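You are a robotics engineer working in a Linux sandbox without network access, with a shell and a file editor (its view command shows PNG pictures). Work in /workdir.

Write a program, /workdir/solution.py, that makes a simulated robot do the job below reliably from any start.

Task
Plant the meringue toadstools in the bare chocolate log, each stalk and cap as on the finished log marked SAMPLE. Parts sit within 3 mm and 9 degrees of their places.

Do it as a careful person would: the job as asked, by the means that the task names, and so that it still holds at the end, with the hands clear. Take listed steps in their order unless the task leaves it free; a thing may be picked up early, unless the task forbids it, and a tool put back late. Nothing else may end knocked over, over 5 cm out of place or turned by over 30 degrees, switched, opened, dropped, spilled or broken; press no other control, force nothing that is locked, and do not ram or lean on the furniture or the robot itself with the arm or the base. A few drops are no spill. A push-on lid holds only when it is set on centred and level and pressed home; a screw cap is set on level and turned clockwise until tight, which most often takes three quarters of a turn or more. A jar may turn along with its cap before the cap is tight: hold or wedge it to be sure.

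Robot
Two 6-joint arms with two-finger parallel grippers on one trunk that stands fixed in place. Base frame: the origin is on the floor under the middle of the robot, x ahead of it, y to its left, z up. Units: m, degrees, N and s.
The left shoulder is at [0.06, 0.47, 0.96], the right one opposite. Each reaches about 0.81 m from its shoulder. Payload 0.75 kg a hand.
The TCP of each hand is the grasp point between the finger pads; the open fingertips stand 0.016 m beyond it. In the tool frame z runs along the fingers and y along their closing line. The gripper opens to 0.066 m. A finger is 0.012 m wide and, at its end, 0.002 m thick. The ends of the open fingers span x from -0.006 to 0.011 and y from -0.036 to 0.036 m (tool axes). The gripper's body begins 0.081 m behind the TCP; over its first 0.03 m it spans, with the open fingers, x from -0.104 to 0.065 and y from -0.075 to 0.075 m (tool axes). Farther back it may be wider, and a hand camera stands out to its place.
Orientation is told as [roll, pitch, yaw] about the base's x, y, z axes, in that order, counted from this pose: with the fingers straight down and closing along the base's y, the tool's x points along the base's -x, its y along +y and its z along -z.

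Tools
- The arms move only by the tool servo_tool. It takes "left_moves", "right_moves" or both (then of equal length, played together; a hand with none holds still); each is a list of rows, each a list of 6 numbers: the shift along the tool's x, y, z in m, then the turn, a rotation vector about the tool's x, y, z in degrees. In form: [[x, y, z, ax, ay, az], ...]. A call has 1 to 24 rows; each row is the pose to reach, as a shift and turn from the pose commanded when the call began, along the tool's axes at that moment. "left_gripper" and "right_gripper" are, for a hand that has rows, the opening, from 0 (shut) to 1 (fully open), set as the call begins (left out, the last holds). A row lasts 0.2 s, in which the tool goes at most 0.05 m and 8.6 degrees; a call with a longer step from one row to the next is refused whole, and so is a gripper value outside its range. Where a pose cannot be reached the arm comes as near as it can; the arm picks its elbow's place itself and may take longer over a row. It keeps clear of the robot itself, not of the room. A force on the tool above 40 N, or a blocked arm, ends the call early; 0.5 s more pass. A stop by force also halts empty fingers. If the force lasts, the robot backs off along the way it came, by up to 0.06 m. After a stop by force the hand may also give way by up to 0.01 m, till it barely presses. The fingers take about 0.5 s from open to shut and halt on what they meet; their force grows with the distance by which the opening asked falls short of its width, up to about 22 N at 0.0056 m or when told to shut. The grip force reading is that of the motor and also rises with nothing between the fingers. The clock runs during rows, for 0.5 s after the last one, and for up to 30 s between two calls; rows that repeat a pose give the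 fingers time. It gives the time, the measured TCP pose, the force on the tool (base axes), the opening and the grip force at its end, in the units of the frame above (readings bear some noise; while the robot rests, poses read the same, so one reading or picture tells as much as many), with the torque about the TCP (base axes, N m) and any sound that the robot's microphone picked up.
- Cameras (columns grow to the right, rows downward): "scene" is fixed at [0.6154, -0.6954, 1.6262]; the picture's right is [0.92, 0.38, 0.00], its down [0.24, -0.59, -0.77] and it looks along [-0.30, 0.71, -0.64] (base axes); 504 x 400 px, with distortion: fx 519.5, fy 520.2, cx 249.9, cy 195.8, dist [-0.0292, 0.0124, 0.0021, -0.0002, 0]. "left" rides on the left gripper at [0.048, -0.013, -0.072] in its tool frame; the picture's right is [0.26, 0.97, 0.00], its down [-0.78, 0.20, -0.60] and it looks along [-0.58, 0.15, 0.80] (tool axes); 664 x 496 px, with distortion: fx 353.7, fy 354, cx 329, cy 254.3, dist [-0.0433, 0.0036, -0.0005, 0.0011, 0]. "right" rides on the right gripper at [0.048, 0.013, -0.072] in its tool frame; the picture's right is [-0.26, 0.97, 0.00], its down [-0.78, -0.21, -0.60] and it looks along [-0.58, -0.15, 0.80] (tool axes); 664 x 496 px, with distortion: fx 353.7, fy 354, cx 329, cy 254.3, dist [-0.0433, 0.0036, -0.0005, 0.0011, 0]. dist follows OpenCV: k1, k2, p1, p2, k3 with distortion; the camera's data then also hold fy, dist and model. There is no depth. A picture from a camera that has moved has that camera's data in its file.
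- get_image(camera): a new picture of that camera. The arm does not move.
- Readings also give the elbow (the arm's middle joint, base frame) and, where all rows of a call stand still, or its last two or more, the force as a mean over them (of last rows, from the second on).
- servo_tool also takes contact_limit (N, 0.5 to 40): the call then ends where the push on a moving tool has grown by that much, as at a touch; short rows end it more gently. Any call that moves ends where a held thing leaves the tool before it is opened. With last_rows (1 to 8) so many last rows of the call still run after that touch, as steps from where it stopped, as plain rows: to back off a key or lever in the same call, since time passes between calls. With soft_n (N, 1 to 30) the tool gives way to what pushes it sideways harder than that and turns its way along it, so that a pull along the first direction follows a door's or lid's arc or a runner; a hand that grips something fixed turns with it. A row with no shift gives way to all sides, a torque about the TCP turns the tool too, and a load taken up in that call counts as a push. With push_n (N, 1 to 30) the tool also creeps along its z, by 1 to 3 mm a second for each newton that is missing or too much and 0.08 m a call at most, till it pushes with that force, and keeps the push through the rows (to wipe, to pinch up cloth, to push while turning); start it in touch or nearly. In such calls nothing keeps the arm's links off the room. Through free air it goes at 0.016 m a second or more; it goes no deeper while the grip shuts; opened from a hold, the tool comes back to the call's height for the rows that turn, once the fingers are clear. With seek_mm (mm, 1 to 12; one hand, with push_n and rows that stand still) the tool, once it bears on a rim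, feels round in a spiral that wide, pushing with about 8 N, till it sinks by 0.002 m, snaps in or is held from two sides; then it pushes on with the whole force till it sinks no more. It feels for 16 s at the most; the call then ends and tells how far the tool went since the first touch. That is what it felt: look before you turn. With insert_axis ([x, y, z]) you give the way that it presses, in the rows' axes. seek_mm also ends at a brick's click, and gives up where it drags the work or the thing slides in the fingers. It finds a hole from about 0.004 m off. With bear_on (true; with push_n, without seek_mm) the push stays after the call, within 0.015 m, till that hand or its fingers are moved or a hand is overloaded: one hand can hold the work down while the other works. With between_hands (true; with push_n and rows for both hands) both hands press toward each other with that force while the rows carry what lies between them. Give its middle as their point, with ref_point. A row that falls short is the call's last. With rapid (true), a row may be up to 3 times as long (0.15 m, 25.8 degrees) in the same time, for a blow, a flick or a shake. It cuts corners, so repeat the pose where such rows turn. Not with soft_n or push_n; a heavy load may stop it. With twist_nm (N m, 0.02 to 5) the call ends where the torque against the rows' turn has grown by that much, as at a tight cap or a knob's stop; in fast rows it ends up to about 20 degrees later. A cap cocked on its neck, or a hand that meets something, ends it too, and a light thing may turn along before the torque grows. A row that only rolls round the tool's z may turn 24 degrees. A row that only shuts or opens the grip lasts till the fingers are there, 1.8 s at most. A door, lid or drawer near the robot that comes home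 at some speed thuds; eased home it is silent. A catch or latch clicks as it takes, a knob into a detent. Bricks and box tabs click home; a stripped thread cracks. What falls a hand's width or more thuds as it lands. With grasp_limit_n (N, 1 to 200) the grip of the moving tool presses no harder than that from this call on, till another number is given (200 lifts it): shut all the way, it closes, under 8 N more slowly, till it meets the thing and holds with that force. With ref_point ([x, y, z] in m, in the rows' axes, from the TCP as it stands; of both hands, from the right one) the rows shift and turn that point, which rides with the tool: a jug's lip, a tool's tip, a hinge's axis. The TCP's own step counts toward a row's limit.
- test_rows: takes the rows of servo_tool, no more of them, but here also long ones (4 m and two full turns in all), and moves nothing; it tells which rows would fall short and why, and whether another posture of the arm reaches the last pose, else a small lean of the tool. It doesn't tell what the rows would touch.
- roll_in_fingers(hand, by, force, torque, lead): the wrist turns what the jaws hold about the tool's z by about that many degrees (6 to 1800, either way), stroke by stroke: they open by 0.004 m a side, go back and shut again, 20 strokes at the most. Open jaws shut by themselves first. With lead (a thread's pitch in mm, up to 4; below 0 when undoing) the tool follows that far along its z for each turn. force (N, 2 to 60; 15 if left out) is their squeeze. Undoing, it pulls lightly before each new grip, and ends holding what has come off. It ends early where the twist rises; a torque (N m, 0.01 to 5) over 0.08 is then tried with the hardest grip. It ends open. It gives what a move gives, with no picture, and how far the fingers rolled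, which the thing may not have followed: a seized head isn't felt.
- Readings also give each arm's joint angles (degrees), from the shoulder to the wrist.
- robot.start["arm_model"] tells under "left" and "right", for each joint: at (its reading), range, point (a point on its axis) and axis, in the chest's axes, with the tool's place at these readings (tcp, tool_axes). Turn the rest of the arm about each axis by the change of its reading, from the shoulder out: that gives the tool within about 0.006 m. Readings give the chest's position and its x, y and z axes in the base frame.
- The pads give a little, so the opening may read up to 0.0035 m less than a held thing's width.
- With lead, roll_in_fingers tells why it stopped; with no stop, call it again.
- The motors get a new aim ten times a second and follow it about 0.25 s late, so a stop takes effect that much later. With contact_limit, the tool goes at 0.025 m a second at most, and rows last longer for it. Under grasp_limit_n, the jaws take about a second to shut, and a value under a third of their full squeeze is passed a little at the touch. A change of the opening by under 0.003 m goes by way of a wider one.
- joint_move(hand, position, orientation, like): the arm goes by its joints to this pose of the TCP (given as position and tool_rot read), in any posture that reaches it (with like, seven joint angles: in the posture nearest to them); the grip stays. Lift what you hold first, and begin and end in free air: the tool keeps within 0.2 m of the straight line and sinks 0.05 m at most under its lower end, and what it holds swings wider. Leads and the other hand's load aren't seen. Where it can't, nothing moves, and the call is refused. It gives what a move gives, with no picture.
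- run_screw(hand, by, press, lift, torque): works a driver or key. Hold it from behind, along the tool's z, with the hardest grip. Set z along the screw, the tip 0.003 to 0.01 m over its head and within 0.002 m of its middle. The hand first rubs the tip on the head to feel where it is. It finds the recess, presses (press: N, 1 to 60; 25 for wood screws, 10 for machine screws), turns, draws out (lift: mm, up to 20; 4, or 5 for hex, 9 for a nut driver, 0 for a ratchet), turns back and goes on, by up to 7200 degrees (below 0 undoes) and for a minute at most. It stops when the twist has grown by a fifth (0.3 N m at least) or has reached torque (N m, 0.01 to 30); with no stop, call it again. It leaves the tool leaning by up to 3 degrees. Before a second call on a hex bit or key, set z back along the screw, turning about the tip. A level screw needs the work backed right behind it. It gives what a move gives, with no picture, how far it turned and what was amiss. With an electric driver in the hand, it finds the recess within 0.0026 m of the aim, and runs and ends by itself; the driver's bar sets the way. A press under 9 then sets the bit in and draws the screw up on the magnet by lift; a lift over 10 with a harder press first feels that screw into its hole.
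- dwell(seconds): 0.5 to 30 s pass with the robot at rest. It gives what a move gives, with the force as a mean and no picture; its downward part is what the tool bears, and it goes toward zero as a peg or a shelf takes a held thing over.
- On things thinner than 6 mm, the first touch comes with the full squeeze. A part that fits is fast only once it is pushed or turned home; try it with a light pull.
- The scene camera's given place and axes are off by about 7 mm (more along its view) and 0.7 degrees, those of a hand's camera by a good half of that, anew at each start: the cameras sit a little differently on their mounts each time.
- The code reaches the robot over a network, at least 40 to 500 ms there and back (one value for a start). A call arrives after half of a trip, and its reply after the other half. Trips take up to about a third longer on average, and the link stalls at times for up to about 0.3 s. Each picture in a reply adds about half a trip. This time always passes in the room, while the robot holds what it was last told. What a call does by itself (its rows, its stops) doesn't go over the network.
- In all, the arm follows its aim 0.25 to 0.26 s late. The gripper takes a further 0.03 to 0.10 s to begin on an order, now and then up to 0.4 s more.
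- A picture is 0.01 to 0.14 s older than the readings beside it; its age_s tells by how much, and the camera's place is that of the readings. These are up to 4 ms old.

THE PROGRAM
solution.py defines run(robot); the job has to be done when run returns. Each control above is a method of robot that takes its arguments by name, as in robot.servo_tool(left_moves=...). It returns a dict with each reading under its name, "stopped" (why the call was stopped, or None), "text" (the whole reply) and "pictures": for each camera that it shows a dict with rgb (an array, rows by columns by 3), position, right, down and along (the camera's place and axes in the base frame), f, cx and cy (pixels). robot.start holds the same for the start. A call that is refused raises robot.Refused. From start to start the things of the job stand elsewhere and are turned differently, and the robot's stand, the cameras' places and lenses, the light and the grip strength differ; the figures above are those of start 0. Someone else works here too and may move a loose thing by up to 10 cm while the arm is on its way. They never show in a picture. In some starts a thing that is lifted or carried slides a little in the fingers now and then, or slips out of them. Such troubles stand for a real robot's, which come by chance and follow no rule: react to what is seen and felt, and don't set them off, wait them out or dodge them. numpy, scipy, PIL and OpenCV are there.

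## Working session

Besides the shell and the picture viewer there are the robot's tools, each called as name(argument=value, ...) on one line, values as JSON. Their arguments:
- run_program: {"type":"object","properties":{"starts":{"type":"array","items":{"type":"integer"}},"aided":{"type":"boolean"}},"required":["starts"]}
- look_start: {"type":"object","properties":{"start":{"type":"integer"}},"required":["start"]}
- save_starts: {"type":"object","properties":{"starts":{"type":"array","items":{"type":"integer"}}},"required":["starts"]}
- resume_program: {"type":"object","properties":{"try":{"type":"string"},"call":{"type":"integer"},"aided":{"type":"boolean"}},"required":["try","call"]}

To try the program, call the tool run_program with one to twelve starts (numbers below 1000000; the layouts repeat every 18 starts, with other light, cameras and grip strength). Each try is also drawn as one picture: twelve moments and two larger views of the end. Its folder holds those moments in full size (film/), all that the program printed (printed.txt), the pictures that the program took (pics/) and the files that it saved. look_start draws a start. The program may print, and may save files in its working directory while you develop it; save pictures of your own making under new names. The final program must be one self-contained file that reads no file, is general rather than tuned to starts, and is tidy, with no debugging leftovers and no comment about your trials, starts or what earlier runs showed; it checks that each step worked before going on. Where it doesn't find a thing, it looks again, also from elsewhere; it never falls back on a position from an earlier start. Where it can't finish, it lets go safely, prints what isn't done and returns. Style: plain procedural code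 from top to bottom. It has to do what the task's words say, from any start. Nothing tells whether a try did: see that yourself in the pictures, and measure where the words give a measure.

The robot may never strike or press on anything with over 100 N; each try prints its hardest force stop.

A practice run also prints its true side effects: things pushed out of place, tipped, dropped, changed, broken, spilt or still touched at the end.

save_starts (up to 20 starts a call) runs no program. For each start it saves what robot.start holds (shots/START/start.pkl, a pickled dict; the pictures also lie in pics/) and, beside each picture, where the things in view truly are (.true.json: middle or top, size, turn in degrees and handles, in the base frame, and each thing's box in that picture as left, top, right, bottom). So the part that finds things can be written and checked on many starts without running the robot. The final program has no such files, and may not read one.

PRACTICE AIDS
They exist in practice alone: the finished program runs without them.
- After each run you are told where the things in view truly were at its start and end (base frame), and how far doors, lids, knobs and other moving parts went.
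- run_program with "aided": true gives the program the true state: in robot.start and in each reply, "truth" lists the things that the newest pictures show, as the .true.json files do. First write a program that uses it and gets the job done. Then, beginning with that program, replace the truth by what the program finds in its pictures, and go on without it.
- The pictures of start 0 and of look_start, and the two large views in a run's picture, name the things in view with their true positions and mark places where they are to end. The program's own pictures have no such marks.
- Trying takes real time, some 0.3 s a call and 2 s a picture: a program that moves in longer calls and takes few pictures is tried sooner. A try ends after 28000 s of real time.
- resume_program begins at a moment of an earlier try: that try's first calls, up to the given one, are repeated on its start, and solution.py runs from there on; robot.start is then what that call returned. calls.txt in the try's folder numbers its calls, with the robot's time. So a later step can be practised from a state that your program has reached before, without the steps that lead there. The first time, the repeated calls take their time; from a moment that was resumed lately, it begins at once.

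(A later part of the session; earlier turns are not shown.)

```bash
cd /workdir; cat parts/10_base.py parts/20_arm.py parts/30_cam.py
```

```text
"""Plant the meringue toadstools in the bare chocolate log as on the SAMPLE log.

The hands survey the table, calibrate themselves on those pictures and read the sample. Then every
stalk and every cap is found, picked, measured in the fingers, set in its place and checked.
Lengths are in metres, poses are 4x4 matrices in the base frame.
"""
import cv2
import numpy as np
from scipy import ndimage, sparse
from scipy.optimize import linear_sum_assignment
from scipy.sparse.csgraph import connected_components
from scipy.spatial.transform import Rotation

HANDS = ("left", "right")
UP = np.array([0.0, 0.0, 1.0])
FINGERS_DOWN = np.diag([-1.0, 1.0, -1.0])
JOINTS = [0, 1, 3, 4, 5, 6]     # the third of the seven listed joints is fixed
FULL_OPENING = 0.066
UPPER_ARM, FOREARM, CRANK = 0.3059, 0.3, 0.196      # the upper arm is cranked by that angle
STRETCH = 0.597                 # farthest useful distance from shoulder to wrist


# ---------------------------------------------------------------- geometry

def turn(vector):
    return cv2.Rodrigues(np.asarray(vector, float))[0]


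def turn_of(matrix):
    return Rotation.from_matrix(matrix[:3, :3]).as_rotvec()


def pose(rotation=np.eye(3), place=(0, 0, 0)):
    result = np.eye(4)
    result[:3, :3], result[:3, 3] = rotation, place
    return result


def inverse(a):
    return pose(a[:3, :3].T, -a[:3, :3].T @ a[:3, 3])


def apply(a, points):
    return np.asarray(points) @ a[:3, :3].T + a[:3, 3]


def nudged(a, step):
    """The pose shifted by step[:3] and turned about its own origin by step[3:], in the outer axes."""
    return pose(turn(step[3:6]) @ a[:3, :3], a[:3, 3] + step[:3])


def shifted(a, shift):
    return pose(a[:3, :3], a[:3, 3] + shift)


def gap(a, b):
    """The step that takes pose a to pose b."""
    return np.r_[b[:3, 3] - a[:3, 3], turn_of(b[:3, :3] @ a[:3, :3].T)]


def length(v):
    return np.sqrt(np.einsum("...i,...i", v, v))


def unit(v):
    return v / np.maximum(length(v), 1e-12)[..., None]


def cross_matrix(v):
    return np.cross(np.eye(3), np.asarray(v)[..., None, :])


def swing(a, b):
    """The shortest rotation that takes direction a to direction b."""
    axis = np.cross(a, b)
    return turn(unit(axis) * np.arctan2(length(axis), a @ b))


def lean(a):
    """Degrees between a pose's z axis and the vertical."""
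    return np.degrees(np.arccos(np.clip(a[2, 2], -1, 1)))


def hand_axes(heading, tilt, spin=0.0):
    """Tool axes with the fingers tilted from straight down toward the heading (degrees)."""
    heading, tilt, spin = np.radians([heading, tilt, spin])
    return turn([0, 0, heading]) @ turn([0, -tilt, 0]) @ FINGERS_DOWN @ turn([0, 0, spin])


# ---------------------------------------------------------------- arms

# By how many degrees a motor's aim has to lead its joint: sag, friction, and their change per metre
# of reach. These are first guesses; every move refines them.
LEAD_GUESS = [[0, 0.12, 0, 0], [-0.85, 0.9, -2.5, 0], [-0.2, 0.45, 0, 0],
              [0, 0.2, 0, 0], [0, 0.3, 0, 0], [0, 0.15, 0, 0]]
LEAD_DOUBT = [[0.2, 0.08, 0.2, 0.1], [0.5, 0.25, 2, 1], [0.4, 0.2, 2, 0.5],
              [0.4, 0.12, 0.3, 0.1], [0.3, 0.15, 1, 0.3], [0.3, 0.1, 0.2, 0.1]]


def make_arm(start, hand):
    """An arm's model. 'errors' holds joint offsets (6), camera mount error (6) and link sag (2)."""
    model = start["arm_model"][hand]
    chest = np.array(start["chest position"])
    tool = pose(Rotation.from_matrix(np.transpose(model["tool_axes"])).as_matrix(), model["tcp"] + chest)
    arm = {"hand": hand, "zero": np.radians(model["at"])[JOINTS], "range": np.radians(model["range"])[JOINTS],
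           "points": np.array(model["point"])[JOINTS] + chest, "axes": unit(np.array(model["axis"])[JOINTS]),
           "tool": tool, "errors": np.zeros(14), "parked": True, "load": None}
    arm["shoulder"] = arm["points"][1]
    arm["hand_length"] = length(arm["points"][4] - tool[:3, 3])
    arm["mount"] = inverse(tool) @ given_camera(start["pictures"][hand])
    arm["tool_in_camera"] = inverse(arm["mount"])
    arm["aim"] = arm["zero"].copy()
    arm["lead"] = np.radians(LEAD_GUESS)
    arm["lead_doubt"] = np.array([np.diag(np.radians(row) ** 2) for row in LEAD_DOUBT])
    note_readings(arm, start)
    return arm


def chain(arm, q):
    """The tool's pose by the motors' angles, with the joints' axes and points."""
    total, axes, points = np.eye(4), [], []
    for axis, point, angle in zip(arm["axes"], arm["points"], q - arm["zero"]):
        axes.append(total[:3, :3] @ axis)
        points.append(apply(total, point))
        rotation = turn(axis * angle)
        total = total @ pose(rotation, point - rotation @ point)
    return total @ arm["tool"], np.array(axes), np.array(points)


def true_camera(arm, q, errors=None):
    errors = arm["errors"] if errors is None else errors
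    points = chain(arm, q)[2]
    levers = length((points[4] - points[1:3])[:, :2])
    sag = np.r_[0, errors[12:] * levers, 0, 0, 0]
    return chain(arm, q + errors[:6] + sag)[0] @ arm["mount"] @ nudged(np.eye(4), errors[6:12])


def true_tool(arm, q=None):
    return true_camera(arm, arm["q"] if q is None else q) @ arm["tool_in_camera"]


def joints_for(arm, goal, q, calibrated=True):
    """Motor angles near q that bring the tool to the goal, or None."""
    q = q.copy()
    for _ in range(40):
        tool, axes, points = chain(arm, q)
        miss = gap(true_tool(arm, q) if calibrated else tool, goal)
        if length(miss) < 2e-5:
            return q
        jacobian = np.r_[np.cross(axes, tool[:3, 3] - points).T, axes.T]
        step = np.linalg.solve(jacobian.T @ jacobian + 1e-6 * np.eye(6), jacobian.T @ miss)
        q += step / max(1, np.abs(step).max() / 0.3)
        q[2] = max(q[2], 0.21)
    return None


def rough_posture(arm, goals):
    """Motor angles for many tool poses at once, elbow up, to about a degree; also which ones the joints allow."""
    wrist = goals[:, :3, 3] - arm["hand_length"] * goals[:, :3, 2] - arm["shoulder"]
    span, sense = np.minimum(length(wrist), 0.605), np.sign(arm["axes"][0, 2])
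    waist, slant = np.arctan2(wrist[:, 1], wrist[:, 0]), np.arctan2(length(wrist[:, :2]), wrist[:, 2])
    upper = slant - np.arccos((UPPER_ARM ** 2 + span ** 2 - FOREARM ** 2) / (2 * UPPER_ARM * span)) - CRANK
    fore = slant + np.arccos((FOREARM ** 2 + span ** 2 - UPPER_ARM ** 2) / (2 * FOREARM * span))
    rest = Rotation.from_euler("ZY", np.c_[waist, fore]).as_matrix().transpose(0, 2, 1) @ goals[:, :3, :3]
    roll, twist = np.arctan2(rest[:, 1, 2], rest[:, 0, 2]), np.arctan2(rest[:, 2, 1], -rest[:, 2, 0])
    bend = np.arccos(np.clip(rest[:, 2, 2], -1, 1))
    q = np.c_[sense * waist, upper, fore - upper, sense * roll, bend, sense * twist] - arm["errors"][:6]
    usable = (q > arm["range"][:, 0] + 0.1).all(1) & (q < arm["range"][:, 1] - 0.1).all(1)
    return q, usable & (bend > 0.3)


def posture_for(arm, goal):
    rough = rough_posture(arm, goal[None])[0][0]
    exact = joints_for(arm, goal, rough)
    return np.clip(rough if exact is None else exact, *(arm["range"] + [0.03, -0.03]).T)


def bearing(arm, place):
    return np.degrees(np.arctan2(place[1] - arm["shoulder"][1], place[0] - arm["shoulder"][0]))


def stretch(arm, goal):
    return length(goal[..., :3, 3] - arm["hand_length"] * goal[..., :3, 2] - arm["shoulder"])


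def within_reach(arm, goal, limit=STRETCH - 0.007):
    """The goal, drawn level toward the shoulder as far as needed."""
    wrist = goal[:3, 3] - arm["hand_length"] * goal[:3, 2] - arm["shoulder"]
    excess = length(wrist[:2]) - np.sqrt(limit ** 2 - wrist[2] ** 2)
    return shifted(goal, -max(excess, 0) * np.r_[unit(wrist[:2]), 0])


def note_readings(arm, reply):
    hand = arm["hand"]
    axes = Rotation.from_euler("xyz", reply[hand + "_tool_rot"], degrees=True).as_matrix() @ FINGERS_DOWN
    read = np.radians(reply[hand + "_joint angles"])[JOINTS]
    exact = joints_for(arm, pose(axes, reply[hand + "_position"]), read, calibrated=False)
    arm["q"] = read if exact is None else exact
    arm["opening"] = reply[hand + "_grip_width"]
    arm["force"] = np.array(reply[hand + "_contact_force"])


def lead_terms(arm, q, way):
    reach = length((chain(arm, q)[2][4] - arm["shoulder"])[:2]) - 0.45
    return np.c_[np.ones(6), way, np.full(6, reach), way * reach]


def learn_lead(arm, way, travelled):
    """Kalman step: a joint that was driven one way rests at that edge of its friction band."""
    terms = lead_terms(arm, arm["q"], way)
    stuck = travelled * way < np.radians(0.03)
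    seen = arm["aim"] - arm["q"] + stuck * way * np.radians(0.06)
    for j in np.flatnonzero(way):
        doubt = arm["lead_doubt"][j]
        doubt[0, 0] += np.radians(0.04 + min(0.2, 0.4 * length(travelled))) ** 2
        doubt[1, 1] += np.radians(0.02) ** 2
        gain = doubt @ terms[j] / (terms[j] @ doubt @ terms[j] + np.radians(0.1) ** 2)
        arm["lead"][j] += gain * np.clip(seen[j] - terms[j] @ arm["lead"][j], -0.02, 0.02)
        doubt -= np.outer(gain, terms[j] @ doubt)


def send(robot, arm, aims, **options):
    """Send motor aims as rows; returns why the robot stopped, if it did."""
    poses = [chain(arm, arm["aim"])[0]]
    kept = []
    for before, after in zip([arm["aim"], *aims], aims):
        step = gap(poses[-1], chain(arm, after)[0])
        pieces = int(max(length(step[:3]) / 0.04, length(step[3:]) / 0.125)) + 1
        kept += [before + (after - before) * (k + 1) / pieces for k in range(pieces)]
        poses += [chain(arm, q)[0] for q in kept[-pieces:]]
    for first in range(0, len(kept), 24):
        steps = [inverse(poses[first]) @ p for p in poses[first + 1:first + 25]]
        rows = [np.r_[s[:3, 3], np.degrees(turn_of(s))].tolist() for s in steps]
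        reply = robot.servo_tool(**{arm["hand"] + "_moves": rows}, **options)
        note_readings(arm, reply)
        arm["aim"] = kept[first + len(rows) - 1]
        if reply["stopped"]:
            print(arm["hand"], "arm stopped:", reply["stopped"])
            arm["aim"] = arm["q"] + (lead_terms(arm, arm["q"], np.zeros(6)) * arm["lead"]).sum(1)
            arm["lead_doubt"][:, 0, 0] += np.radians(0.5) ** 2
            return reply["stopped"]
    return None


def follow(robot, arm, path, learn=True, **options):
    """Run through a path of motor angles, each joint led by what its sag and friction need."""
    begin = arm["q"].copy()
    anchor, way, aims = begin.copy(), np.zeros(6), []
    for q in path:
        moved = np.abs(q - anchor) > np.radians(0.025)
        way[moved], anchor[moved] = np.sign(q - anchor)[moved], q[moved]
        lead = (lead_terms(arm, q, way) * arm["lead"]).sum(1)
        aims.append(np.where(way == 0, arm["aim"], q + lead))
    stopped = send(robot, arm, aims + aims[-1:] * 2, **options)
    if learn and not stopped:
        learn_lead(arm, way, arm["q"] - begin)
    return stopped


def eased(distance, step):
    """Fractions of a way, in rows of about that step, slowing toward both ends."""
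    count = int(1.5 * distance / step) + 2
    s = np.arange(1, count + 1) / count
    return s * s * (3 - 2 * s)


def sweep_to(arm, q_from, q_to):
    span = gap(chain(arm, q_from)[0], chain(arm, q_to)[0])
    distance = max(length(span[:3]), 0.3 * np.abs(q_to - q_from).max())
    return [q_from + (q_to - q_from) * s for s in eased(distance, 0.036)]


def line_to(arm, q_from, goal, step):
    """Motor angles along a straight line of the true tool, as far as the arm reaches."""
    here, path = true_tool(arm, q_from), [q_from]
    span = gap(here, goal)
    for s in eased(max(length(span[:3]), step * length(span[3:]) / 0.08), step):
        q = joints_for(arm, within_reach(arm, nudged(here, s * span), STRETCH + 0.004), path[-1])
        path.append(path[-1] if q is None else q)
    return path[1:]


def settle(robot, arm, goal, across=0.0006, along=0.0012, tries=8):
    """Trim the tool onto the goal, mostly with the finer wrist joints."""
    weights = 1 / np.array([0.0002, 0.0002, 0.0004, 0.012, 0.012, 0.02])
    reluctance = np.diag(1 / np.radians([0.25, 0.5, 0.5, 1, 1, 1]))
    for _ in range(tries):
        miss = gap(true_tool(arm), goal)
        if length(miss[:2]) < across and abs(miss[2]) < along and length(miss[3:]) < 0.025:
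            return True
        tool, axes, points = chain(arm, arm["q"])
        jacobian = np.r_[np.cross(axes, tool[:3, 3] - points).T, axes.T] * weights[:, None]
        free = np.ones(6, bool)
        for _ in range(2):
            step = np.zeros(6)
            step[free] = np.linalg.lstsq(np.r_[jacobian, reluctance][:, free], np.r_[miss * weights, np.zeros(6)])[0]
            free = np.abs(step) > np.radians(0.05)
        if follow(robot, arm, [arm["q"] + step / 2, arm["q"] + step]):
            return False
    return length(gap(true_tool(arm), goal)[:2]) < 2 * across


# ---------------------------------------------------------------- pictures

def given_camera(picture):
    axes = np.c_[picture["right"], picture["down"], picture["along"]]
    return pose(Rotation.from_matrix(axes).as_matrix(), picture["position"])


def take_view(robot, arm):
    picture = robot.get_image(camera=arm["hand"])["pictures"][arm["hand"]]
    q = joints_for(arm, given_camera(picture) @ inverse(arm["mount"]), arm["q"], calibrated=False)
    q = arm["q"] if q is None else q
    return {"arm": arm, "q": q, "camera": true_camera(arm, q), "opening": arm["opening"], "rgb": picture["rgb"],
            "focal": np.array([picture["f"], picture["fy"]]), "centre": np.array([picture["cx"], picture["cy"]]),
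            "dist": np.array(picture["dist"], float)}


def project(view, points):
    local = apply(inverse(view["camera"]), points)
    return distorted(view, local[..., :2] / np.maximum(local[..., 2:], 1e-3))


def distorted(view, flat):
    x, y = np.moveaxis(flat, -1, 0)
    k1, k2, p1, p2, k3 = view["dist"]
    r = np.minimum(x * x + y * y, 3.0)
    gain = 1 + r * (k1 + r * (k2 + r * k3))
    bent = np.stack([x * gain + 2 * p1 * x * y + p2 * (r + 2 * x * x),
                     y * gain + p1 * (r + 2 * y * y) + 2 * p2 * x * y], -1)
    return bent * view["focal"] + view["centre"]


def rays(view, pixels):
    """Directions in the camera's axes, scaled to z = 1."""
    bent = (np.asarray(pixels, float).reshape(-1, 1, 2) - view["centre"]) / view["focal"]
    flat = cv2.undistortPoints(bent, np.eye(3), view["dist"]).reshape(-1, 2)
    return np.c_[flat, np.ones(len(flat))]


def on_plane(view, pixels, height):
    ways = rays(view, pixels) @ view["camera"][:3, :3].T
    eye = view["camera"][:3, 3]
    return eye + ways * (height - eye[2]) / np.minimum(ways[:, 2:], -1e-3)


def sample(image, pixels, outside=0):
    grid = np.clip(pixels, -1e4, 1e4).astype(np.float32).reshape(-1, pixels.shape[-2], 2)
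    values = cv2.remap(image, grid, None, cv2.INTER_LINEAR, borderValue=(outside,) * 3)
    return values.reshape(pixels.shape[:-1] + image.shape[2:])
```

```bash
cd /workdir; cat parts/35_finger.py parts/40_calib.py parts/42_shapes.py parts/45_tones.py
```

```text
# ---------------------------------------------------------------- outlines

def flattened(view, points):
    local = apply(inverse(view["camera"]), points)
    return (local[:, :2] / np.maximum(local[:, 2:], 0.004)).astype(np.float32)


def silhouette(view, solids, margin=0):
    """Mask of convex solids, each given by its corners, grown by a margin in pixels."""
    mask = np.zeros(view["rgb"].shape[:2], np.uint8)
    for corners in solids:
        if apply(inverse(view["camera"]), corners)[:, 2].max() < 0.01:
            continue
        hull = cv2.convexHull(flattened(view, corners))[:, 0]
        rim = hull[:, None] + np.linspace(0, 1, 12)[:, None] * (np.roll(hull, -1, 0) - hull)[:, None]
        rim = [np.int32(np.clip(distorted(view, rim.reshape(-1, 2)), -2e4, 2e4) * 8)]
        cv2.fillPoly(mask, rim, 1, shift=3)
        if margin:
            cv2.polylines(mask, rim, True, 1, 2 * margin, shift=3)
    return mask


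def outline(view, solids, count, cover=()):
    """Points along the joint outline of convex solids, with outward normals square to the line of sight."""
    flats = [flattened(view, corners) for corners in (*solids, *cover)]
    orders = [cv2.convexHull(flat, returnPoints=False)[:, 0] for flat in flats]
    hulls = [flat[order] for flat, order in zip(flats, orders)]
    spacing = sum(cv2.arcLength(hull, True) for hull in hulls[:len(solids)]) / count + 1e-6
    points, normals = [], []
    for k, corners in enumerate(solids):
        ring, flat = corners[np.r_[orders[k], orders[k][0]]], np.r_[hulls[k], hulls[k][:1]]
        way = np.r_[0, np.cumsum(length(np.diff(flat, axis=0)))]
        place = np.interp(np.arange(spacing / 2, way[-1], spacing), way, np.arange(len(way)))
        side = np.minimum(place.astype(int), len(ring) - 2)
        along = ring[side + 1] - ring[side]
        spots = ring[side] + (place - side)[:, None] * along
        seen = flattened(view, spots)
        free = np.ones(len(spots), bool)
        for hull in hulls[:k] + hulls[k + 1:]:
            sides, offsets = unit(np.roll(hull, -1, 0) - hull), seen[:, None] - hull
            free &= (sides[:, 0] * offsets[..., 1] - sides[:, 1] * offsets[..., 0]).min(1) < -0.002
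        points.append(spots[free])
        normals.append(unit(np.cross(along, spots - view["camera"][:3, 3]))[free])
    return np.vstack(points), np.vstack(normals)


def scan(view, image, points, normals, reach):
    """Profiles of an image across an outline, two samples a pixel; also a pixel's size at each point."""
    size = length(points - view["camera"][:3, 3]) / view["focal"][0]
    steps = np.arange(-2 * reach, 2 * reach + 1) / 2
    pixels = project(view, points[:, None] + (size[:, None] * steps)[..., None] * normals[:, None])
    return sample(image, pixels, np.nan), size


def strongest(strength):
    """Where along each profile the strength peaks, in pixels from the middle, and how high."""
    strength = np.nan_to_num(strength)
    rows, best = np.arange(len(strength)), strength[:, 1:-1].argmax(1) + 1
    before, peak, after = strength[rows, best - 1], strength[rows, best], strength[rows, best + 1]
    between = np.clip(0.5 * (after - before) / np.maximum(2 * peak - before - after, 1e-9), -0.5, 0.5)
    return (best + between - (strength.shape[1] - 1) / 2) / 2, peak


def fit_edges(views, edges, guess, spread, reaches, begin=None):
    """Move a model from the guess, or from begin, until its outline lies on the pictures' edges.

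    edges(view, pose, reach) gives points, normals, the edges' offsets in pixels, their weights and a pixel's size.
    spread is the guess's uncertainty. Blur may swell the whole outline a little, which is the seventh unknown.
    Returns the pose and the share of the outline that fits.
    """
    estimate, firmness = guess if begin is None else begin, np.eye(7) / 0.7 ** 2
    firmness[:6, :6] = np.linalg.inv(spread) if spread.ndim == 2 else np.diag(spread ** -2.0)
    for reach in reaches:
        points, normals, offsets, weights, size = map(np.concatenate, zip(*[edges(v, estimate, reach) for v in views]))
        slope = np.c_[normals, np.cross(points - estimate[:3, 3], normals), size] / size[:, None]
        moved, step = np.r_[gap(guess, estimate), 0], np.zeros(7)
        for scale in np.geomspace(reach / 2, max(0.6, reach / 6), 4):
            trust = weights / (1 + ((offsets - slope @ step) / scale) ** 2) ** 2 / (1.5 * scale) ** 2
            step = np.linalg.solve(slope.T @ (slope * trust[:, None]) + firmness, slope.T @ (trust * offsets) - firmness @ moved)
        estimate = nudged(estimate, step)
    fitting = weights * (np.abs(offsets - slope @ step) < 1.3)
    return estimate, fitting.sum() / max(len(fitting), 10)


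# ---------------------------------------------------------------- fingers

# A finger's wedge and its root in the tool frame (mm), y counted outward from half the opening.
FINGER = [np.array([(8.3, 0, 16), (8.3, 2.3, 16), (-1.4, 0, 15.9), (-1.4, 2.3, 15.9),
                    (19.4, 5.2, -38.4), (19.4, 25, -38.4), (-21.4, 5.4, -40), (-21.4, 25, -40)]) / 1000,
          np.array([(x, y, z) for x, z in ((19.4, -38.4), (25.5, -44), (27.5, -50), (26.5, -58), (21, -75), (-27, -75), (-21.4, -40))
                    for y in (1.3 - z / 10, 25.5)]) / 1000]


def fingers(tool, opening):
    """Both wedges, then both roots."""
    return [apply(tool, (piece + [0, opening / 2, 0]) * [1, side, 1]) for piece in FINGER for side in (1, -1)]


def finger_mask(view, margin):
    tool = view["camera"] @ view["arm"]["tool_in_camera"]
    return silhouette(view, fingers(tool, view["opening"]), margin)


def calibrate_fingers(arm, views):
    """Find the open fingers in the hand's own pictures, which tells how the camera sits on its mount."""
    view = dict(views[0], camera=np.eye(4))
    grey = np.mean([v["rgb"].mean(2) for v in views], 0).astype(np.float32)
    grey /= np.median(grey)

    def rim(tool):
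        pieces = fingers(tool, view["opening"])
        points, normals = outline(view, pieces[:2], 300, pieces[2:])
        near = apply(inverse(tool), points)[:, 2] > -0.025
        return points[near], normals[near]

    def edges(_, tool, reach):
        points, normals = rim(tool)
        profile, size = scan(view, grey, points, normals, reach)
        offsets, peak = strongest(ndimage.gaussian_filter1d(profile, 1.5, order=1))
        return points, normals, offsets, np.clip(peak / 0.03, 0, 1), size

    points, normals = rim(arm["tool_in_camera"])
    shifts = np.mgrid[-12:13:1.5, -12:13:1.5, -18:19:2.0].reshape(3, -1).T / 1000
    outside, inside = (sample(grey, project(view, points + shifts[:, None] + d * normals), 0.5) for d in (0.0015, -0.0015))
    guess = shifted(arm["tool_in_camera"], shifts[np.clip(outside - inside, -0.3, 0.3).sum(1).argmax()])
    arm["tool_in_camera"], share = fit_edges([view], edges, guess, np.r_[[0.003] * 3, [0.004] * 3], (8, 4, 3))
    arm["errors"][6:12] = gap(np.eye(4), inverse(arm["tool_in_camera"] @ arm["mount"]))
    return share > 0.6


# ---------------------------------------------------------------- self-calibration

ERROR_SPREAD = np.r_[np.radians([0.7, 0.7, 0.7, 2.5, 2.5, 2.5]), [0.001] * 3, np.radians([0.3] * 3), np.radians([1.5] * 2)]
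VIEW_SPREAD = np.r_[[0.0004] * 3, np.radians([0.05] * 3)]


def features(view):
    if "features" not in view:
        green = view["rgb"][..., 1] / np.percentile(view["rgb"][..., 1], 98)
        grey = np.clip(235 * green ** 0.6, 0, 255).astype(np.uint8)
        free = 1 - finger_mask(view, margin=8)
        spots, words = cv2.SIFT_create(2000, contrastThreshold=0.012).detectAndCompute(grey, free)
        pixels = np.array([s.pt for s in spots]) - 0.25
        view["features"] = rays(view, pixels), np.sqrt(words / words.sum(1, keepdims=True))
    return view["features"]


def matches(a, b):
    (rays_a, words_a), (rays_b, words_b) = features(a), features(b)
    likeness = words_a @ words_b.T
    rows, best, back = np.arange(len(words_a)), likeness.argmax(1), likeness.argmax(0)
    first = 1 - likeness[rows, best]
    likeness[rows, best] = 0
    keep = (first < 0.64 * (1 - likeness.max(1))) & (back[best] == rows)
    i, j = rows[keep], best[keep]
    if len(i) >= 20:
        fits = cv2.findEssentialMat(rays_a[i, :2], rays_b[j, :2], np.eye(3), cv2.RANSAC, 0.999, 0.003, 300)[1]
        if fits is not None and fits.sum() >= 15:
            return i[fits[:, 0] > 0], j[fits[:, 0] > 0]
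    return i[:0], j[:0]


def tracks(views):
    """Sightings of common points: which view, which point, and the ray."""
    firsts = np.cumsum([0] + [len(features(v)[0]) for v in views])
    links = [np.zeros((0, 2), int)]
    for a, view in enumerate(views):
        for b in range(a):
            if view["camera"][:3, 2] @ views[b]["camera"][:3, 2] > 0.3:
                i, j = matches(view, views[b])
                links.append(np.c_[i + firsts[a], j + firsts[b]])
    links = np.vstack(links)
    graph = sparse.coo_matrix((np.ones(len(links)), links.T), shape=(firsts[-1],) * 2)
    label = connected_components(graph, directed=False)[1]
    seer = np.repeat(np.arange(len(views)), np.diff(firsts))
    seers = np.bincount(np.unique(np.c_[label, seer], axis=0)[:, 0])
    keep = ((seers >= 2) & (seers >= 0.75 * np.bincount(label)))[label]
    return seer[keep], np.unique(label[keep], return_inverse=True)[1], np.vstack([features(v)[0] for v in views])[keep]


def block_rows(blocks, columns, width):
    """Sparse matrix whose k-th pair of rows holds blocks[k] in block column columns[k]."""
    shape = (2 * len(blocks), width * blocks.shape[2])
    return sparse.bsr_matrix((blocks, columns, np.arange(len(blocks) + 1)), shape=shape).tocsr()


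def calibrate(arms, views):
    """Bundle adjustment of both arms' errors on the views; returns the points that were seen well."""
    seer, point, ray = tracks(views)
    count, points_count = len(views), point.max() + 1
    cameras = np.array([v["camera"] for v in views])
    ways = unit(np.einsum("nij,nj->ni", cameras[seer, :3, :3], ray))
    ranges = np.where(ways[:, 2] < -0.15, 0.28 / np.maximum(-ways[:, 2], 0.15), 1.5)
    points = np.zeros((points_count, 3))
    np.add.at(points, point, cameras[seer, :3, 3] + ranges[:, None] * ways)
    points /= np.bincount(point)[:, None]

    coupling = np.c_[np.zeros((6 * count, 28)), np.eye(6 * count)]
    for k, view in enumerate(views):
        arm, first = view["arm"], 14 * HANDS.index(view["arm"]["hand"])
        here = true_camera(arm, view["q"])
        for e, change in enumerate(np.eye(14) * 1e-4):
            coupling[6 * k:6 * k + 6, first + e] = gap(here, true_camera(arm, view["q"], arm["errors"] + change)) / 1e-4
    stiffness = 1 / np.r_[ERROR_SPREAD, ERROR_SPREAD, np.tile(VIEW_SPREAD, count)] ** 2
    state = expected = np.r_[arms["left"]["errors"], arms["right"]["errors"], np.zeros(6 * count)]

    for stage, scale in enumerate([30] * 4 + [12] * 4 + [5] * 4 + [2] * 4 + [0.8] * 8):
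        for k, hand in enumerate(HANDS):
            arms[hand]["errors"] = state[14 * k:14 * k + 14].copy()
        for view, offset in zip(views, state[28:].reshape(-1, 6)):
            view["camera"] = nudged(true_camera(view["arm"], view["q"]), offset)
        cameras = np.array([v["camera"] for v in views])[seer]
        reach = points[point] - cameras[:, :3, 3]
        local = np.einsum("nji,nj->ni", cameras[:, :3, :3], reach)
        depth = np.maximum(local[:, 2:], 0.03)
        focal = views[0]["focal"][0]
        miss = focal * (local[:, :2] / depth - ray[:, :2])
        weight = (local[:, 2] > 0.03) / np.hypot(1, length(miss) / scale) / max(0.5, scale / 3)
        slope = np.concatenate([np.broadcast_to(np.eye(2), (len(ray), 2, 2)), -(local[:, :2] / depth)[..., None]], 2)
        by_point = (focal * weight / depth[:, 0])[:, None, None] * slope @ cameras[:, :3, :3].transpose(0, 2, 1)
        by_camera = block_rows(np.concatenate([-by_point, by_point @ cross_matrix(reach)], 2), seer, count)
        normal = np.zeros((points_count, 3, 3))
        np.add.at(normal, point, by_point.transpose(0, 2, 1) @ by_point)
        spread = np.linalg.inv(normal + np.eye(3) * (10 + 1e-6 * np.trace(normal, axis1=1, axis2=2))[:, None, None])
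        solve_points = sparse.bsr_matrix((spread, np.arange(points_count), np.arange(points_count + 1))).tocsr()
        by_point = block_rows(by_point, point, points_count)
        residual, mixed = (miss * weight[:, None]).ravel(), by_camera.T @ by_point
        reduced = (by_camera.T @ by_camera - mixed @ solve_points @ mixed.T).toarray()
        pull = by_camera.T @ residual - mixed @ (solve_points @ (by_point.T @ residual))
        step = -np.linalg.solve(coupling.T @ reduced @ coupling + np.diag(stiffness),
                                coupling.T @ pull + stiffness * (state - expected))
        state = state + step
        points -= (solve_points @ (by_point.T @ residual + mixed.T @ (coupling @ step))).reshape(-1, 3)

    good = length(miss) < 1.2
    print("calibration: %.0f%% of %d sightings fit, views off the model by %.1f mm"
          % (100 * good.mean(), len(good), 1000 * length(state[28:].reshape(-1, 6)[:, :3]).mean()))
    sure = (np.bincount(point, good) >= 3) & (np.trace(spread, axis1=1, axis2=2) < 0.004 ** 2)
    return points[sure]


# ---------------------------------------------------------------- shapes

STALKS = {"short": 0.036, "tall": 0.050}                        # heights
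CAPS = {"yellow": 0.0176, "brown": 0.0196, "red": 0.0216}       # radii
CAP_HEIGHT, STALK_RADIUS = 0.0185, 0.009


def lathe(profile):
    angles = np.linspace(0, 2 * np.pi, 28, endpoint=False)
    return np.array([(r * np.cos(a), r * np.sin(a), z) for r, z in profile for a in angles]) / 1000


def stalk_shape(h):
    return [lathe([(7.7, 0), (9, 1.4), (9, 12), (8.4, h / 2), (6.8, h - 12), (5.2, h - 9.8)]),
            lathe([(5.2, h - 10), (5.2, h - 3), (3, h)])]


def cap_shape(r):
    return [lathe([(r - 1.5, 0.3), (r, 2)] + [(r * np.cos(a), 7.5 + 11 * np.sin(a)) for a in np.linspace(0, 1.45, 8)])]


# Convex pieces of each kind of part, standing on the origin with z up.
SHAPES = {kind: stalk_shape(1000 * h) for kind, h in STALKS.items()} | {kind: cap_shape(1000 * r) for kind, r in CAPS.items()}


# ---------------------------------------------------------------- colours

def raw_tones(view):
    """Red and blue against green, and green itself, as logarithms; NaN on the fingers."""
    red, green, blue = cv2.split(np.log(cv2.GaussianBlur(view["rgb"].astype(np.float32), (0, 0), 0.8) + 2))
    result = cv2.merge([red - green, blue - green, green])
    result[finger_mask(view, margin=3) > 0] = np.nan
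    return result


def learn_wood(arm, views):
    """The table fills most of what the survey shows; its hue is this camera's reference for all colours."""
    seen = np.vstack([raw_tones(view)[:200:4, ::4].reshape(-1, 3) for view in views])
    seen = seen[np.isfinite(seen[:, 0])]
    arm["wood"] = np.median(seen[seen[:, 2] > np.median(seen[:, 2]) - 0.3], 0)
    for _ in range(5):
        arm["wood"] = np.median(seen[length((seen - arm["wood"])[:, :2]) < 0.05], 0)


def tones(view):
    """Redness, blueness and brightness compared with the table's wood."""
    if "tones" not in view:
        result = raw_tones(view) - view["arm"]["wood"]
        upper = result[:300:4, ::4].reshape(-1, 3)
        wood = upper[(length(upper[:, :2]) < 0.035) & (upper[:, 2] > -0.5), 2]
        result[..., 2] -= np.percentile(wood, 65) if len(wood) > 200 else 0.1
        view["tones"] = result
    return view["tones"]


def ramp(value, zero, one):
    return np.clip((value - zero) / (one - zero), 0, 1)


def likeness(view, stuff):
    """How much each pixel looks like that stuff, from 0 to 1."""
    stuff = "meringue" if stuff in STALKS else stuff
    if stuff not in view:
        red, blue, light = cv2.split(tones(view))
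        if stuff == "pale":
            result = ramp(blue, 0.02, 0.07) * ramp(red, -0.01, -0.045) * ramp(light, -0.7, -0.4)
        elif stuff == "meringue":
            cool = ramp(blue - 0.07 * np.maximum(light, 0), 0.122, 0.147)
            result = likeness(view, "pale") * (1 - (0.3 + 0.55 * view.get("marble", 0)) * cool)
        elif stuff == "red":
            result = ramp(red, 0.22, 0.5) * ramp(blue, -0.15, -0.03)
        elif stuff == "brown":
            result = ramp(red, 0.12, 0.23) * ramp(red, 0.5, 0.4) * ramp(blue, -0.04, -0.16) * ramp(light, -1.2, -0.9)
        elif stuff == "yellow":
            result = ramp(blue, -0.12, -0.4) * ramp(red, 0.22, 0.14) * ramp(red, -0.12, -0.04)
        elif stuff == "moss":
            result = ramp(red, 0.05, -0.25) * ramp(blue, 0.0, -0.2)
        elif stuff == "wood":
            result = ramp(np.hypot(red, blue), 0.08, 0.04) * ramp(light, -0.6, -0.4)
        else:
            result = ramp(light, -0.25, -0.6)
        if stuff in CAPS:
            flecks = cv2.getStructuringElement(cv2.MORPH_ELLIPSE, (7, 7))
            result = np.where(np.isnan(result), np.nan, cv2.morphologyEx(np.nan_to_num(result), cv2.MORPH_CLOSE, flecks))
        view[stuff] = result.astype(np.float32)
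    return view[stuff]


def edges_across(view, points, normals, reach, stuff=None):
    """The sharpest changes of colour across an outline, as fit_edges needs them; best with that stuff inside only."""
    if "plain" not in view:
        view["plain"] = np.where(np.isnan(tones(view)), np.nan, view["rgb"]).astype(np.float32)
    colours, size = scan(view, view["plain"], points, normals, reach)
    slope = ndimage.gaussian_filter1d(colours, 1.5, axis=1, order=1) / (colours.mean(2, keepdims=True) / 2 + 70)
    strength = ((slope ** 2).sum(2) + 24 * slope.var(2)) ** 0.25 * np.exp(-0.3 * np.linspace(-1, 1, slope.shape[1]) ** 2)
    if stuff:
        aside = 2.5 * size[:, None] * normals
        inner = scan(view, likeness(view, "pale" if stuff in STALKS else stuff), points - aside, normals, reach)[0]
        outer = scan(view, likeness(view, stuff), points + aside, normals, reach)[0]
        strength *= (0.1 + inner) * (1 - 0.7 * np.nan_to_num(outer))
    offsets, peak = strongest(strength)
    seen = np.isfinite(strength[:, strength.shape[1] // 2])
    return points[seen], normals[seen], offsets[seen], ramp(peak, 0.04, 0.13)[seen], size[seen]


def from_above(views, stuff, grid, farthest=0.45):
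    """What each view shows of that stuff at the grid's points; NaN where it does not see them."""
    layers = [sample(likeness(view, stuff), project(view, grid), np.nan) for view in views]
    return np.array([np.where(length(grid - view["camera"][:3, 3]) < farthest, layer, np.nan)
                     for view, layer in zip(views, layers)])


def mean_seen(values, axis=0, damping=0.01):
    return np.nansum(values, axis) / (np.isfinite(values).sum(axis) + damping)
```

```bash
cd /workdir; cat parts/50_logs.py parts/55_parts.py
```

```text
# ---------------------------------------------------------------- logs and board

PLATE, BOARD, LOG = (0.28, 0.11, 0.003), (0.36, 0.125, 0.008), (0.25, 0.076, 0.035)
HOLES = np.array([(0.096 - 0.048 * k, 0.008 * (-1) ** k, LOG[2]) for k in range(5)])
HOLE_RADIUS, HOLE_DEPTH, SOCKET_DEPTH = 0.01025, 0.013, 0.008
CELL = 0.004
TABLE = np.stack(np.meshgrid(np.arange(0.16, 0.78, CELL), np.arange(-0.62, 0.74, CELL), [0.0], indexing="ij"), -1)[:, :, 0]


def block(size, where):
    corners = np.mgrid[-1:2:2, -1:2:2, 0:3:2].reshape(3, -1).T * size / 2
    return apply(where, corners)


def upright(place, yaw=0.0):
    return pose(turn([0, 0, yaw]), place)


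def table_level(points):
    """A first idea of the table's height: most of the well-seen points lie on or just above it."""
    heights = points[(points[:, 0] > 0.25) & (points[:, 0] < 0.7), 2]
    return np.percentile(heights, 15) - 0.005


def find_slabs(views, stuff, size, level, count):
    """Rough poses of the flat rectangles of that stuff that lie on the table."""
    inner = mean_seen(from_above(views, stuff, TABLE + level * UP))
    outer = mean_seen(from_above(views, "wood", TABLE + level * UP))
    offsets = np.stack(np.meshgrid(*[np.arange(-55, 56) * CELL] * 2, indexing="ij"), -1)
    yaws, scores = np.radians(np.arange(0, 180, 3)), []
    for yaw in yaws:
        beyond = (np.abs(offsets @ turn([0, 0, yaw])[:2, :2]) - np.array(size[:2]) / 2).max(2)
        inside, ring = 1.0 * (beyond < 0), 1.0 * (beyond >= 0) * (beyond < 0.016)
        scores.append(cv2.filter2D(inner - outer, -1, inside / inside.sum(), borderType=cv2.BORDER_CONSTANT)
                      + cv2.filter2D(outer - inner, -1, ring / ring.sum(), borderType=cv2.BORDER_CONSTANT))
    best, score, found = np.argmax(scores, 0), np.max(scores, 0), []
    while len(found) < count and score.max() > 0.8:
        cell = np.unravel_index(score.argmax(), score.shape)
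        found.append(upright(TABLE[cell] + level * UP, yaws[best[cell]]))
        score[(np.abs(apply(inverse(found[-1]), TABLE)[..., :2]) < 0.8 * np.array(size[:2])).all(2)] = 0
    return found


def fit_slab(views, stuff, size, guess, load=None):
    def edges(view, where, reach):
        cover = [block(load, where)] if load else []
        return edges_across(view, *outline(view, [block(size, where)], 120, cover), reach, stuff)

    near = [view for view in views if length(view["camera"][:3, 3] - guess[:3, 3]) < 0.5]
    return fit_edges(near, edges, guess, np.r_[[0.005] * 3, 0.002, 0.002, 0.05], (16, 10, 6, 4, 3))[0]


def facing(views, log):
    """The log's pose or its half turn, whichever has the holes where the pictures show them."""
    disc = np.array([(r * np.cos(a), r * np.sin(a), 0) for r in (0.003, 0.007) for a in np.arange(8) * np.pi / 4])
    options = [log, log @ upright([0, 0, 0], np.pi)]
    light = [np.nanmean([sample(tones(view)[..., 2].copy(), project(view, apply(option, HOLES[:, None] + disc)), np.nan)
                         for view in views if (view["camera"][2, 3] - log[2, 3]) > 0.5 * length(view["camera"][:3, 3] - log[:3, 3])])
             for option in options]
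    return options[np.argmin(light)]


def rim_edges(view, log, holes, reach):
    angles = np.linspace(0, 2 * np.pi, 28, endpoint=False)
    spokes = np.c_[np.cos(angles), np.sin(angles), 0 * angles]
    points = apply(log, (HOLES[holes][:, None] + HOLE_RADIUS * spokes).reshape(-1, 3))
    along = np.tile(np.cross(spokes, UP), (len(holes), 1)) @ log[:3, :3].T
    return edges_across(view, points, unit(np.cross(along, points - view["camera"][:3, 3])), reach)


def fit_log(views, guess, holes, spread):
    """The log's pose from its plate's outline and the rims of these empty holes."""
    def edges(view, where, reach):
        found = [edges_across(view, *outline(view, [block(PLATE, where)], 150, [block(LOG, where)]), reach, "dark")]
        if holes:
            found.append(rim_edges(view, where, holes, min(reach, 5)))
        return [np.concatenate(column) for column in zip(*found)]

    return fit_edges(views, edges, guess, spread, (14, 8, 5, 3))[0]


# ---------------------------------------------------------------- parts

def solids(kind, where, sunk=0.0):
    """The part's convex pieces, without so much of its foot as is sunk in a hole."""
    return [apply(where, np.maximum(piece, [-1, -1, sunk])) for piece in SHAPES[kind]]


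def middle(kind, where):
    return apply(where, UP * STALKS.get(kind, CAP_HEIGHT) / 2)


def seeing(views, place, count=5):
    """The nearest views that show the place clear of the fingers."""
    clear = [view for view in views if length(view["camera"][:3, 3] - place) < 0.5
             and np.isfinite(sample(tones(view), project(view, place[None]), np.nan)).all()]
    return sorted(clear, key=lambda view: length(view["camera"][:3, 3] - place))[:count]


def shift_grid(reach, step, heights=(0.0,)):
    steps = np.arange(-round(reach / step), round(reach / step) + 1) * step
    return np.stack(np.meshgrid(steps, steps, heights), -1).reshape(-1, 3)


def best_match(views, kind, guess, shifts=np.zeros((1, 3)), sunk=0.0, band=0.0025):
    """The shift of the guess whose outline best parts the part's colour from its surroundings: contrast and pose."""
    contrasts = [np.zeros((len(shifts), 0))]
    for view in views:
        points, normals = outline(view, solids(kind, guess, sunk), 30)
        if len(points):
            deep, inner, outer = (sample(likeness(view, kind), project(view, points + shifts[:, None] + d * normals), np.nan)
                                  for d in (-0.005, -0.002, band))
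            contrasts.append((deep + inner) / 2 - outer)
    score = mean_seen(np.hstack(contrasts), 1, damping=8)
    return score.max(), shifted(guess, shifts[score.argmax()])


def fit_part(views, kind, guess, spread, sunk=0.0):
    def edges(view, where, reach):
        return edges_across(view, *outline(view, solids(kind, where, sunk), 80), reach, kind)

    nearest = min(length(view["camera"][:3, 3] - guess[:3, 3]) for view in views)
    return fit_edges(views, edges, guess, spread, (int(np.clip(1.5 / nearest, 6, 14)), 6, 4, 3))


def refit(views, kind, guess, reach, spread, sunk=0.0):
    """A part's pose within reach of the guess, and a score: a part that is truly there gets about 1.3 to 2."""
    contrast, where = best_match(views, kind, guess, shift_grid(reach, 0.002), sunk)
    if contrast < 0.15:
        return guess, 0.0
    where, share = fit_part(views, kind, where, spread, sunk)
    return where, share + best_match(views, kind, where, sunk=sunk)[0]


def lying(kind, spot, yaw):
    """A stalk's pose on its side, its middle over the spot."""
    where = pose(turn([0, 0, yaw]) @ turn([0, np.radians(92), 0]))
    return shifted(where, spot + 0.0084 * UP - middle(kind, where))


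def part_at(job, views, kind, spot):
    """The best fit of that kind of part resting near the spot."""
    heights = np.unique(np.round(surface(job, spot + shift_grid(0.016, 0.016)) - spot[2], 3))
    guesses = [upright(spot)] + [lying(kind, spot, yaw) for yaw in np.radians(np.arange(0, 360, 15)) if kind in STALKS]
    rough = [best_match(views, kind, guess, shift_grid(0.012, 0.004, heights), band=0.0035) for guess in guesses]
    fits = [loose_part(job, kind, guesses[0], 0.0)]
    for _, guess in sorted(rough, key=lambda match: -match[0])[:4]:
        guess = best_match(views, kind, guess, shift_grid(0.006, 0.002, (-0.002, 0, 0.002)))[1]
        fits.append(loose_part(job, kind, *refit(views, kind, guess, 0, np.r_[0.004, 0.004, 0.003, [0.15] * 3])))
    return max((part for part in fits if -0.008 < part["float"] < 0.005), key=lambda part: part["score"], default=fits[0])


def loose_part(job, kind, where, score):
    """A part's record. 'float' is how far it seems to hover over what it rests on."""
    if lean(where) < 7:
        where = shifted(upright(middle(kind, where)), -middle(kind, np.eye(4)))
    return {"kind": kind, "pose": where, "score": score, "float": room(job, np.vstack(solids(kind, where)))[0].min()}


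def find_parts(job, views, kinds, area, least_views):
    """Parts of these kinds (the stalks, or one colour of cap) in that area of the table that aren't known yet."""
    ground = TABLE + surface(job, TABLE)[..., None] * UP
    layer = mean_seen(from_above(views, kinds[0], ground + 0.012 * UP), damping=0.4)
    blobs = ndimage.gaussian_filter(layer, 1) - ndimage.gaussian_filter(layer, 7)
    peaks = np.argwhere((blobs == ndimage.maximum_filter(blobs, 5)) & (blobs > 0.17) & area)
    known, found = standing(job), []
    for cell in sorted(map(tuple, peaks), key=lambda cell: -blobs[cell])[:24]:
        centre = ground[cell] + 0.012 * UP
        near = seeing(views, centre, 4)
        if len(near) >= least_views and all(distance_to(part, centre) > 0.004 for part in known + found):
            best = max((part_at(job, near, kind, ground[cell]) for kind in kinds), key=lambda part: part["score"])
            if best["score"] > 1.25 and all(distance_to(part, middle(best["kind"], best["pose"])) > 0.003 for part in known + found):
                found.append(best)
    return found


def distance_to(part, points):
    """About how far the points lie outside the part."""
    kind, local = part["kind"], apply(inverse(part["pose"]), points)
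    height, side, along = STALKS.get(kind, CAP_HEIGHT), length(local[..., :2]), local[..., 2]
    if kind in STALKS:
        side = side - np.interp(along, [0.012, height - 0.012, height], [STALK_RADIUS, 0.0075, 0.005])
    else:
        side = side - CAPS[kind] * np.interp(along, [0.008, 0.013, height], [1, 0.9, 0.45])
    return box_distance(np.stack([side, np.abs(along - height / 2) - height / 2], -1))


def box_distance(beyond):
    return length(np.maximum(beyond, 0)) + np.minimum(np.moveaxis(beyond, -1, 0).copy().max(0), 0)


def seat(log, hole, stalk=None):
    """Where a stalk stands in that hole or, given that stalk's kind, where the cap sits on it."""
    rise = STALKS[stalk] - SOCKET_DEPTH if stalk else 0
    return pose(place=apply(log, HOLES[hole] + (rise - HOLE_DEPTH) * UP))


def toadstool(log, slot):
    """The slot's stalk and cap as they are meant to be on that log."""
    return [{"kind": slot["stalk"], "pose": seat(log, slot["hole"])},
            {"kind": slot["cap"], "pose": seat(log, slot["hole"], slot["stalk"])}]


def read_toadstools(views, log):
    """For each hole of the log the stalk and cap that the pictures show best: contrast, stalk, cap."""
    return [max((best_match(seeing(views, middle(cap, where), 6), cap, where, shift_grid(0.002, 0.002))[0], stalk, cap)
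                for stalk in STALKS for cap in CAPS for where in [seat(log, hole, stalk)])
            for hole in range(len(HOLES))]
```

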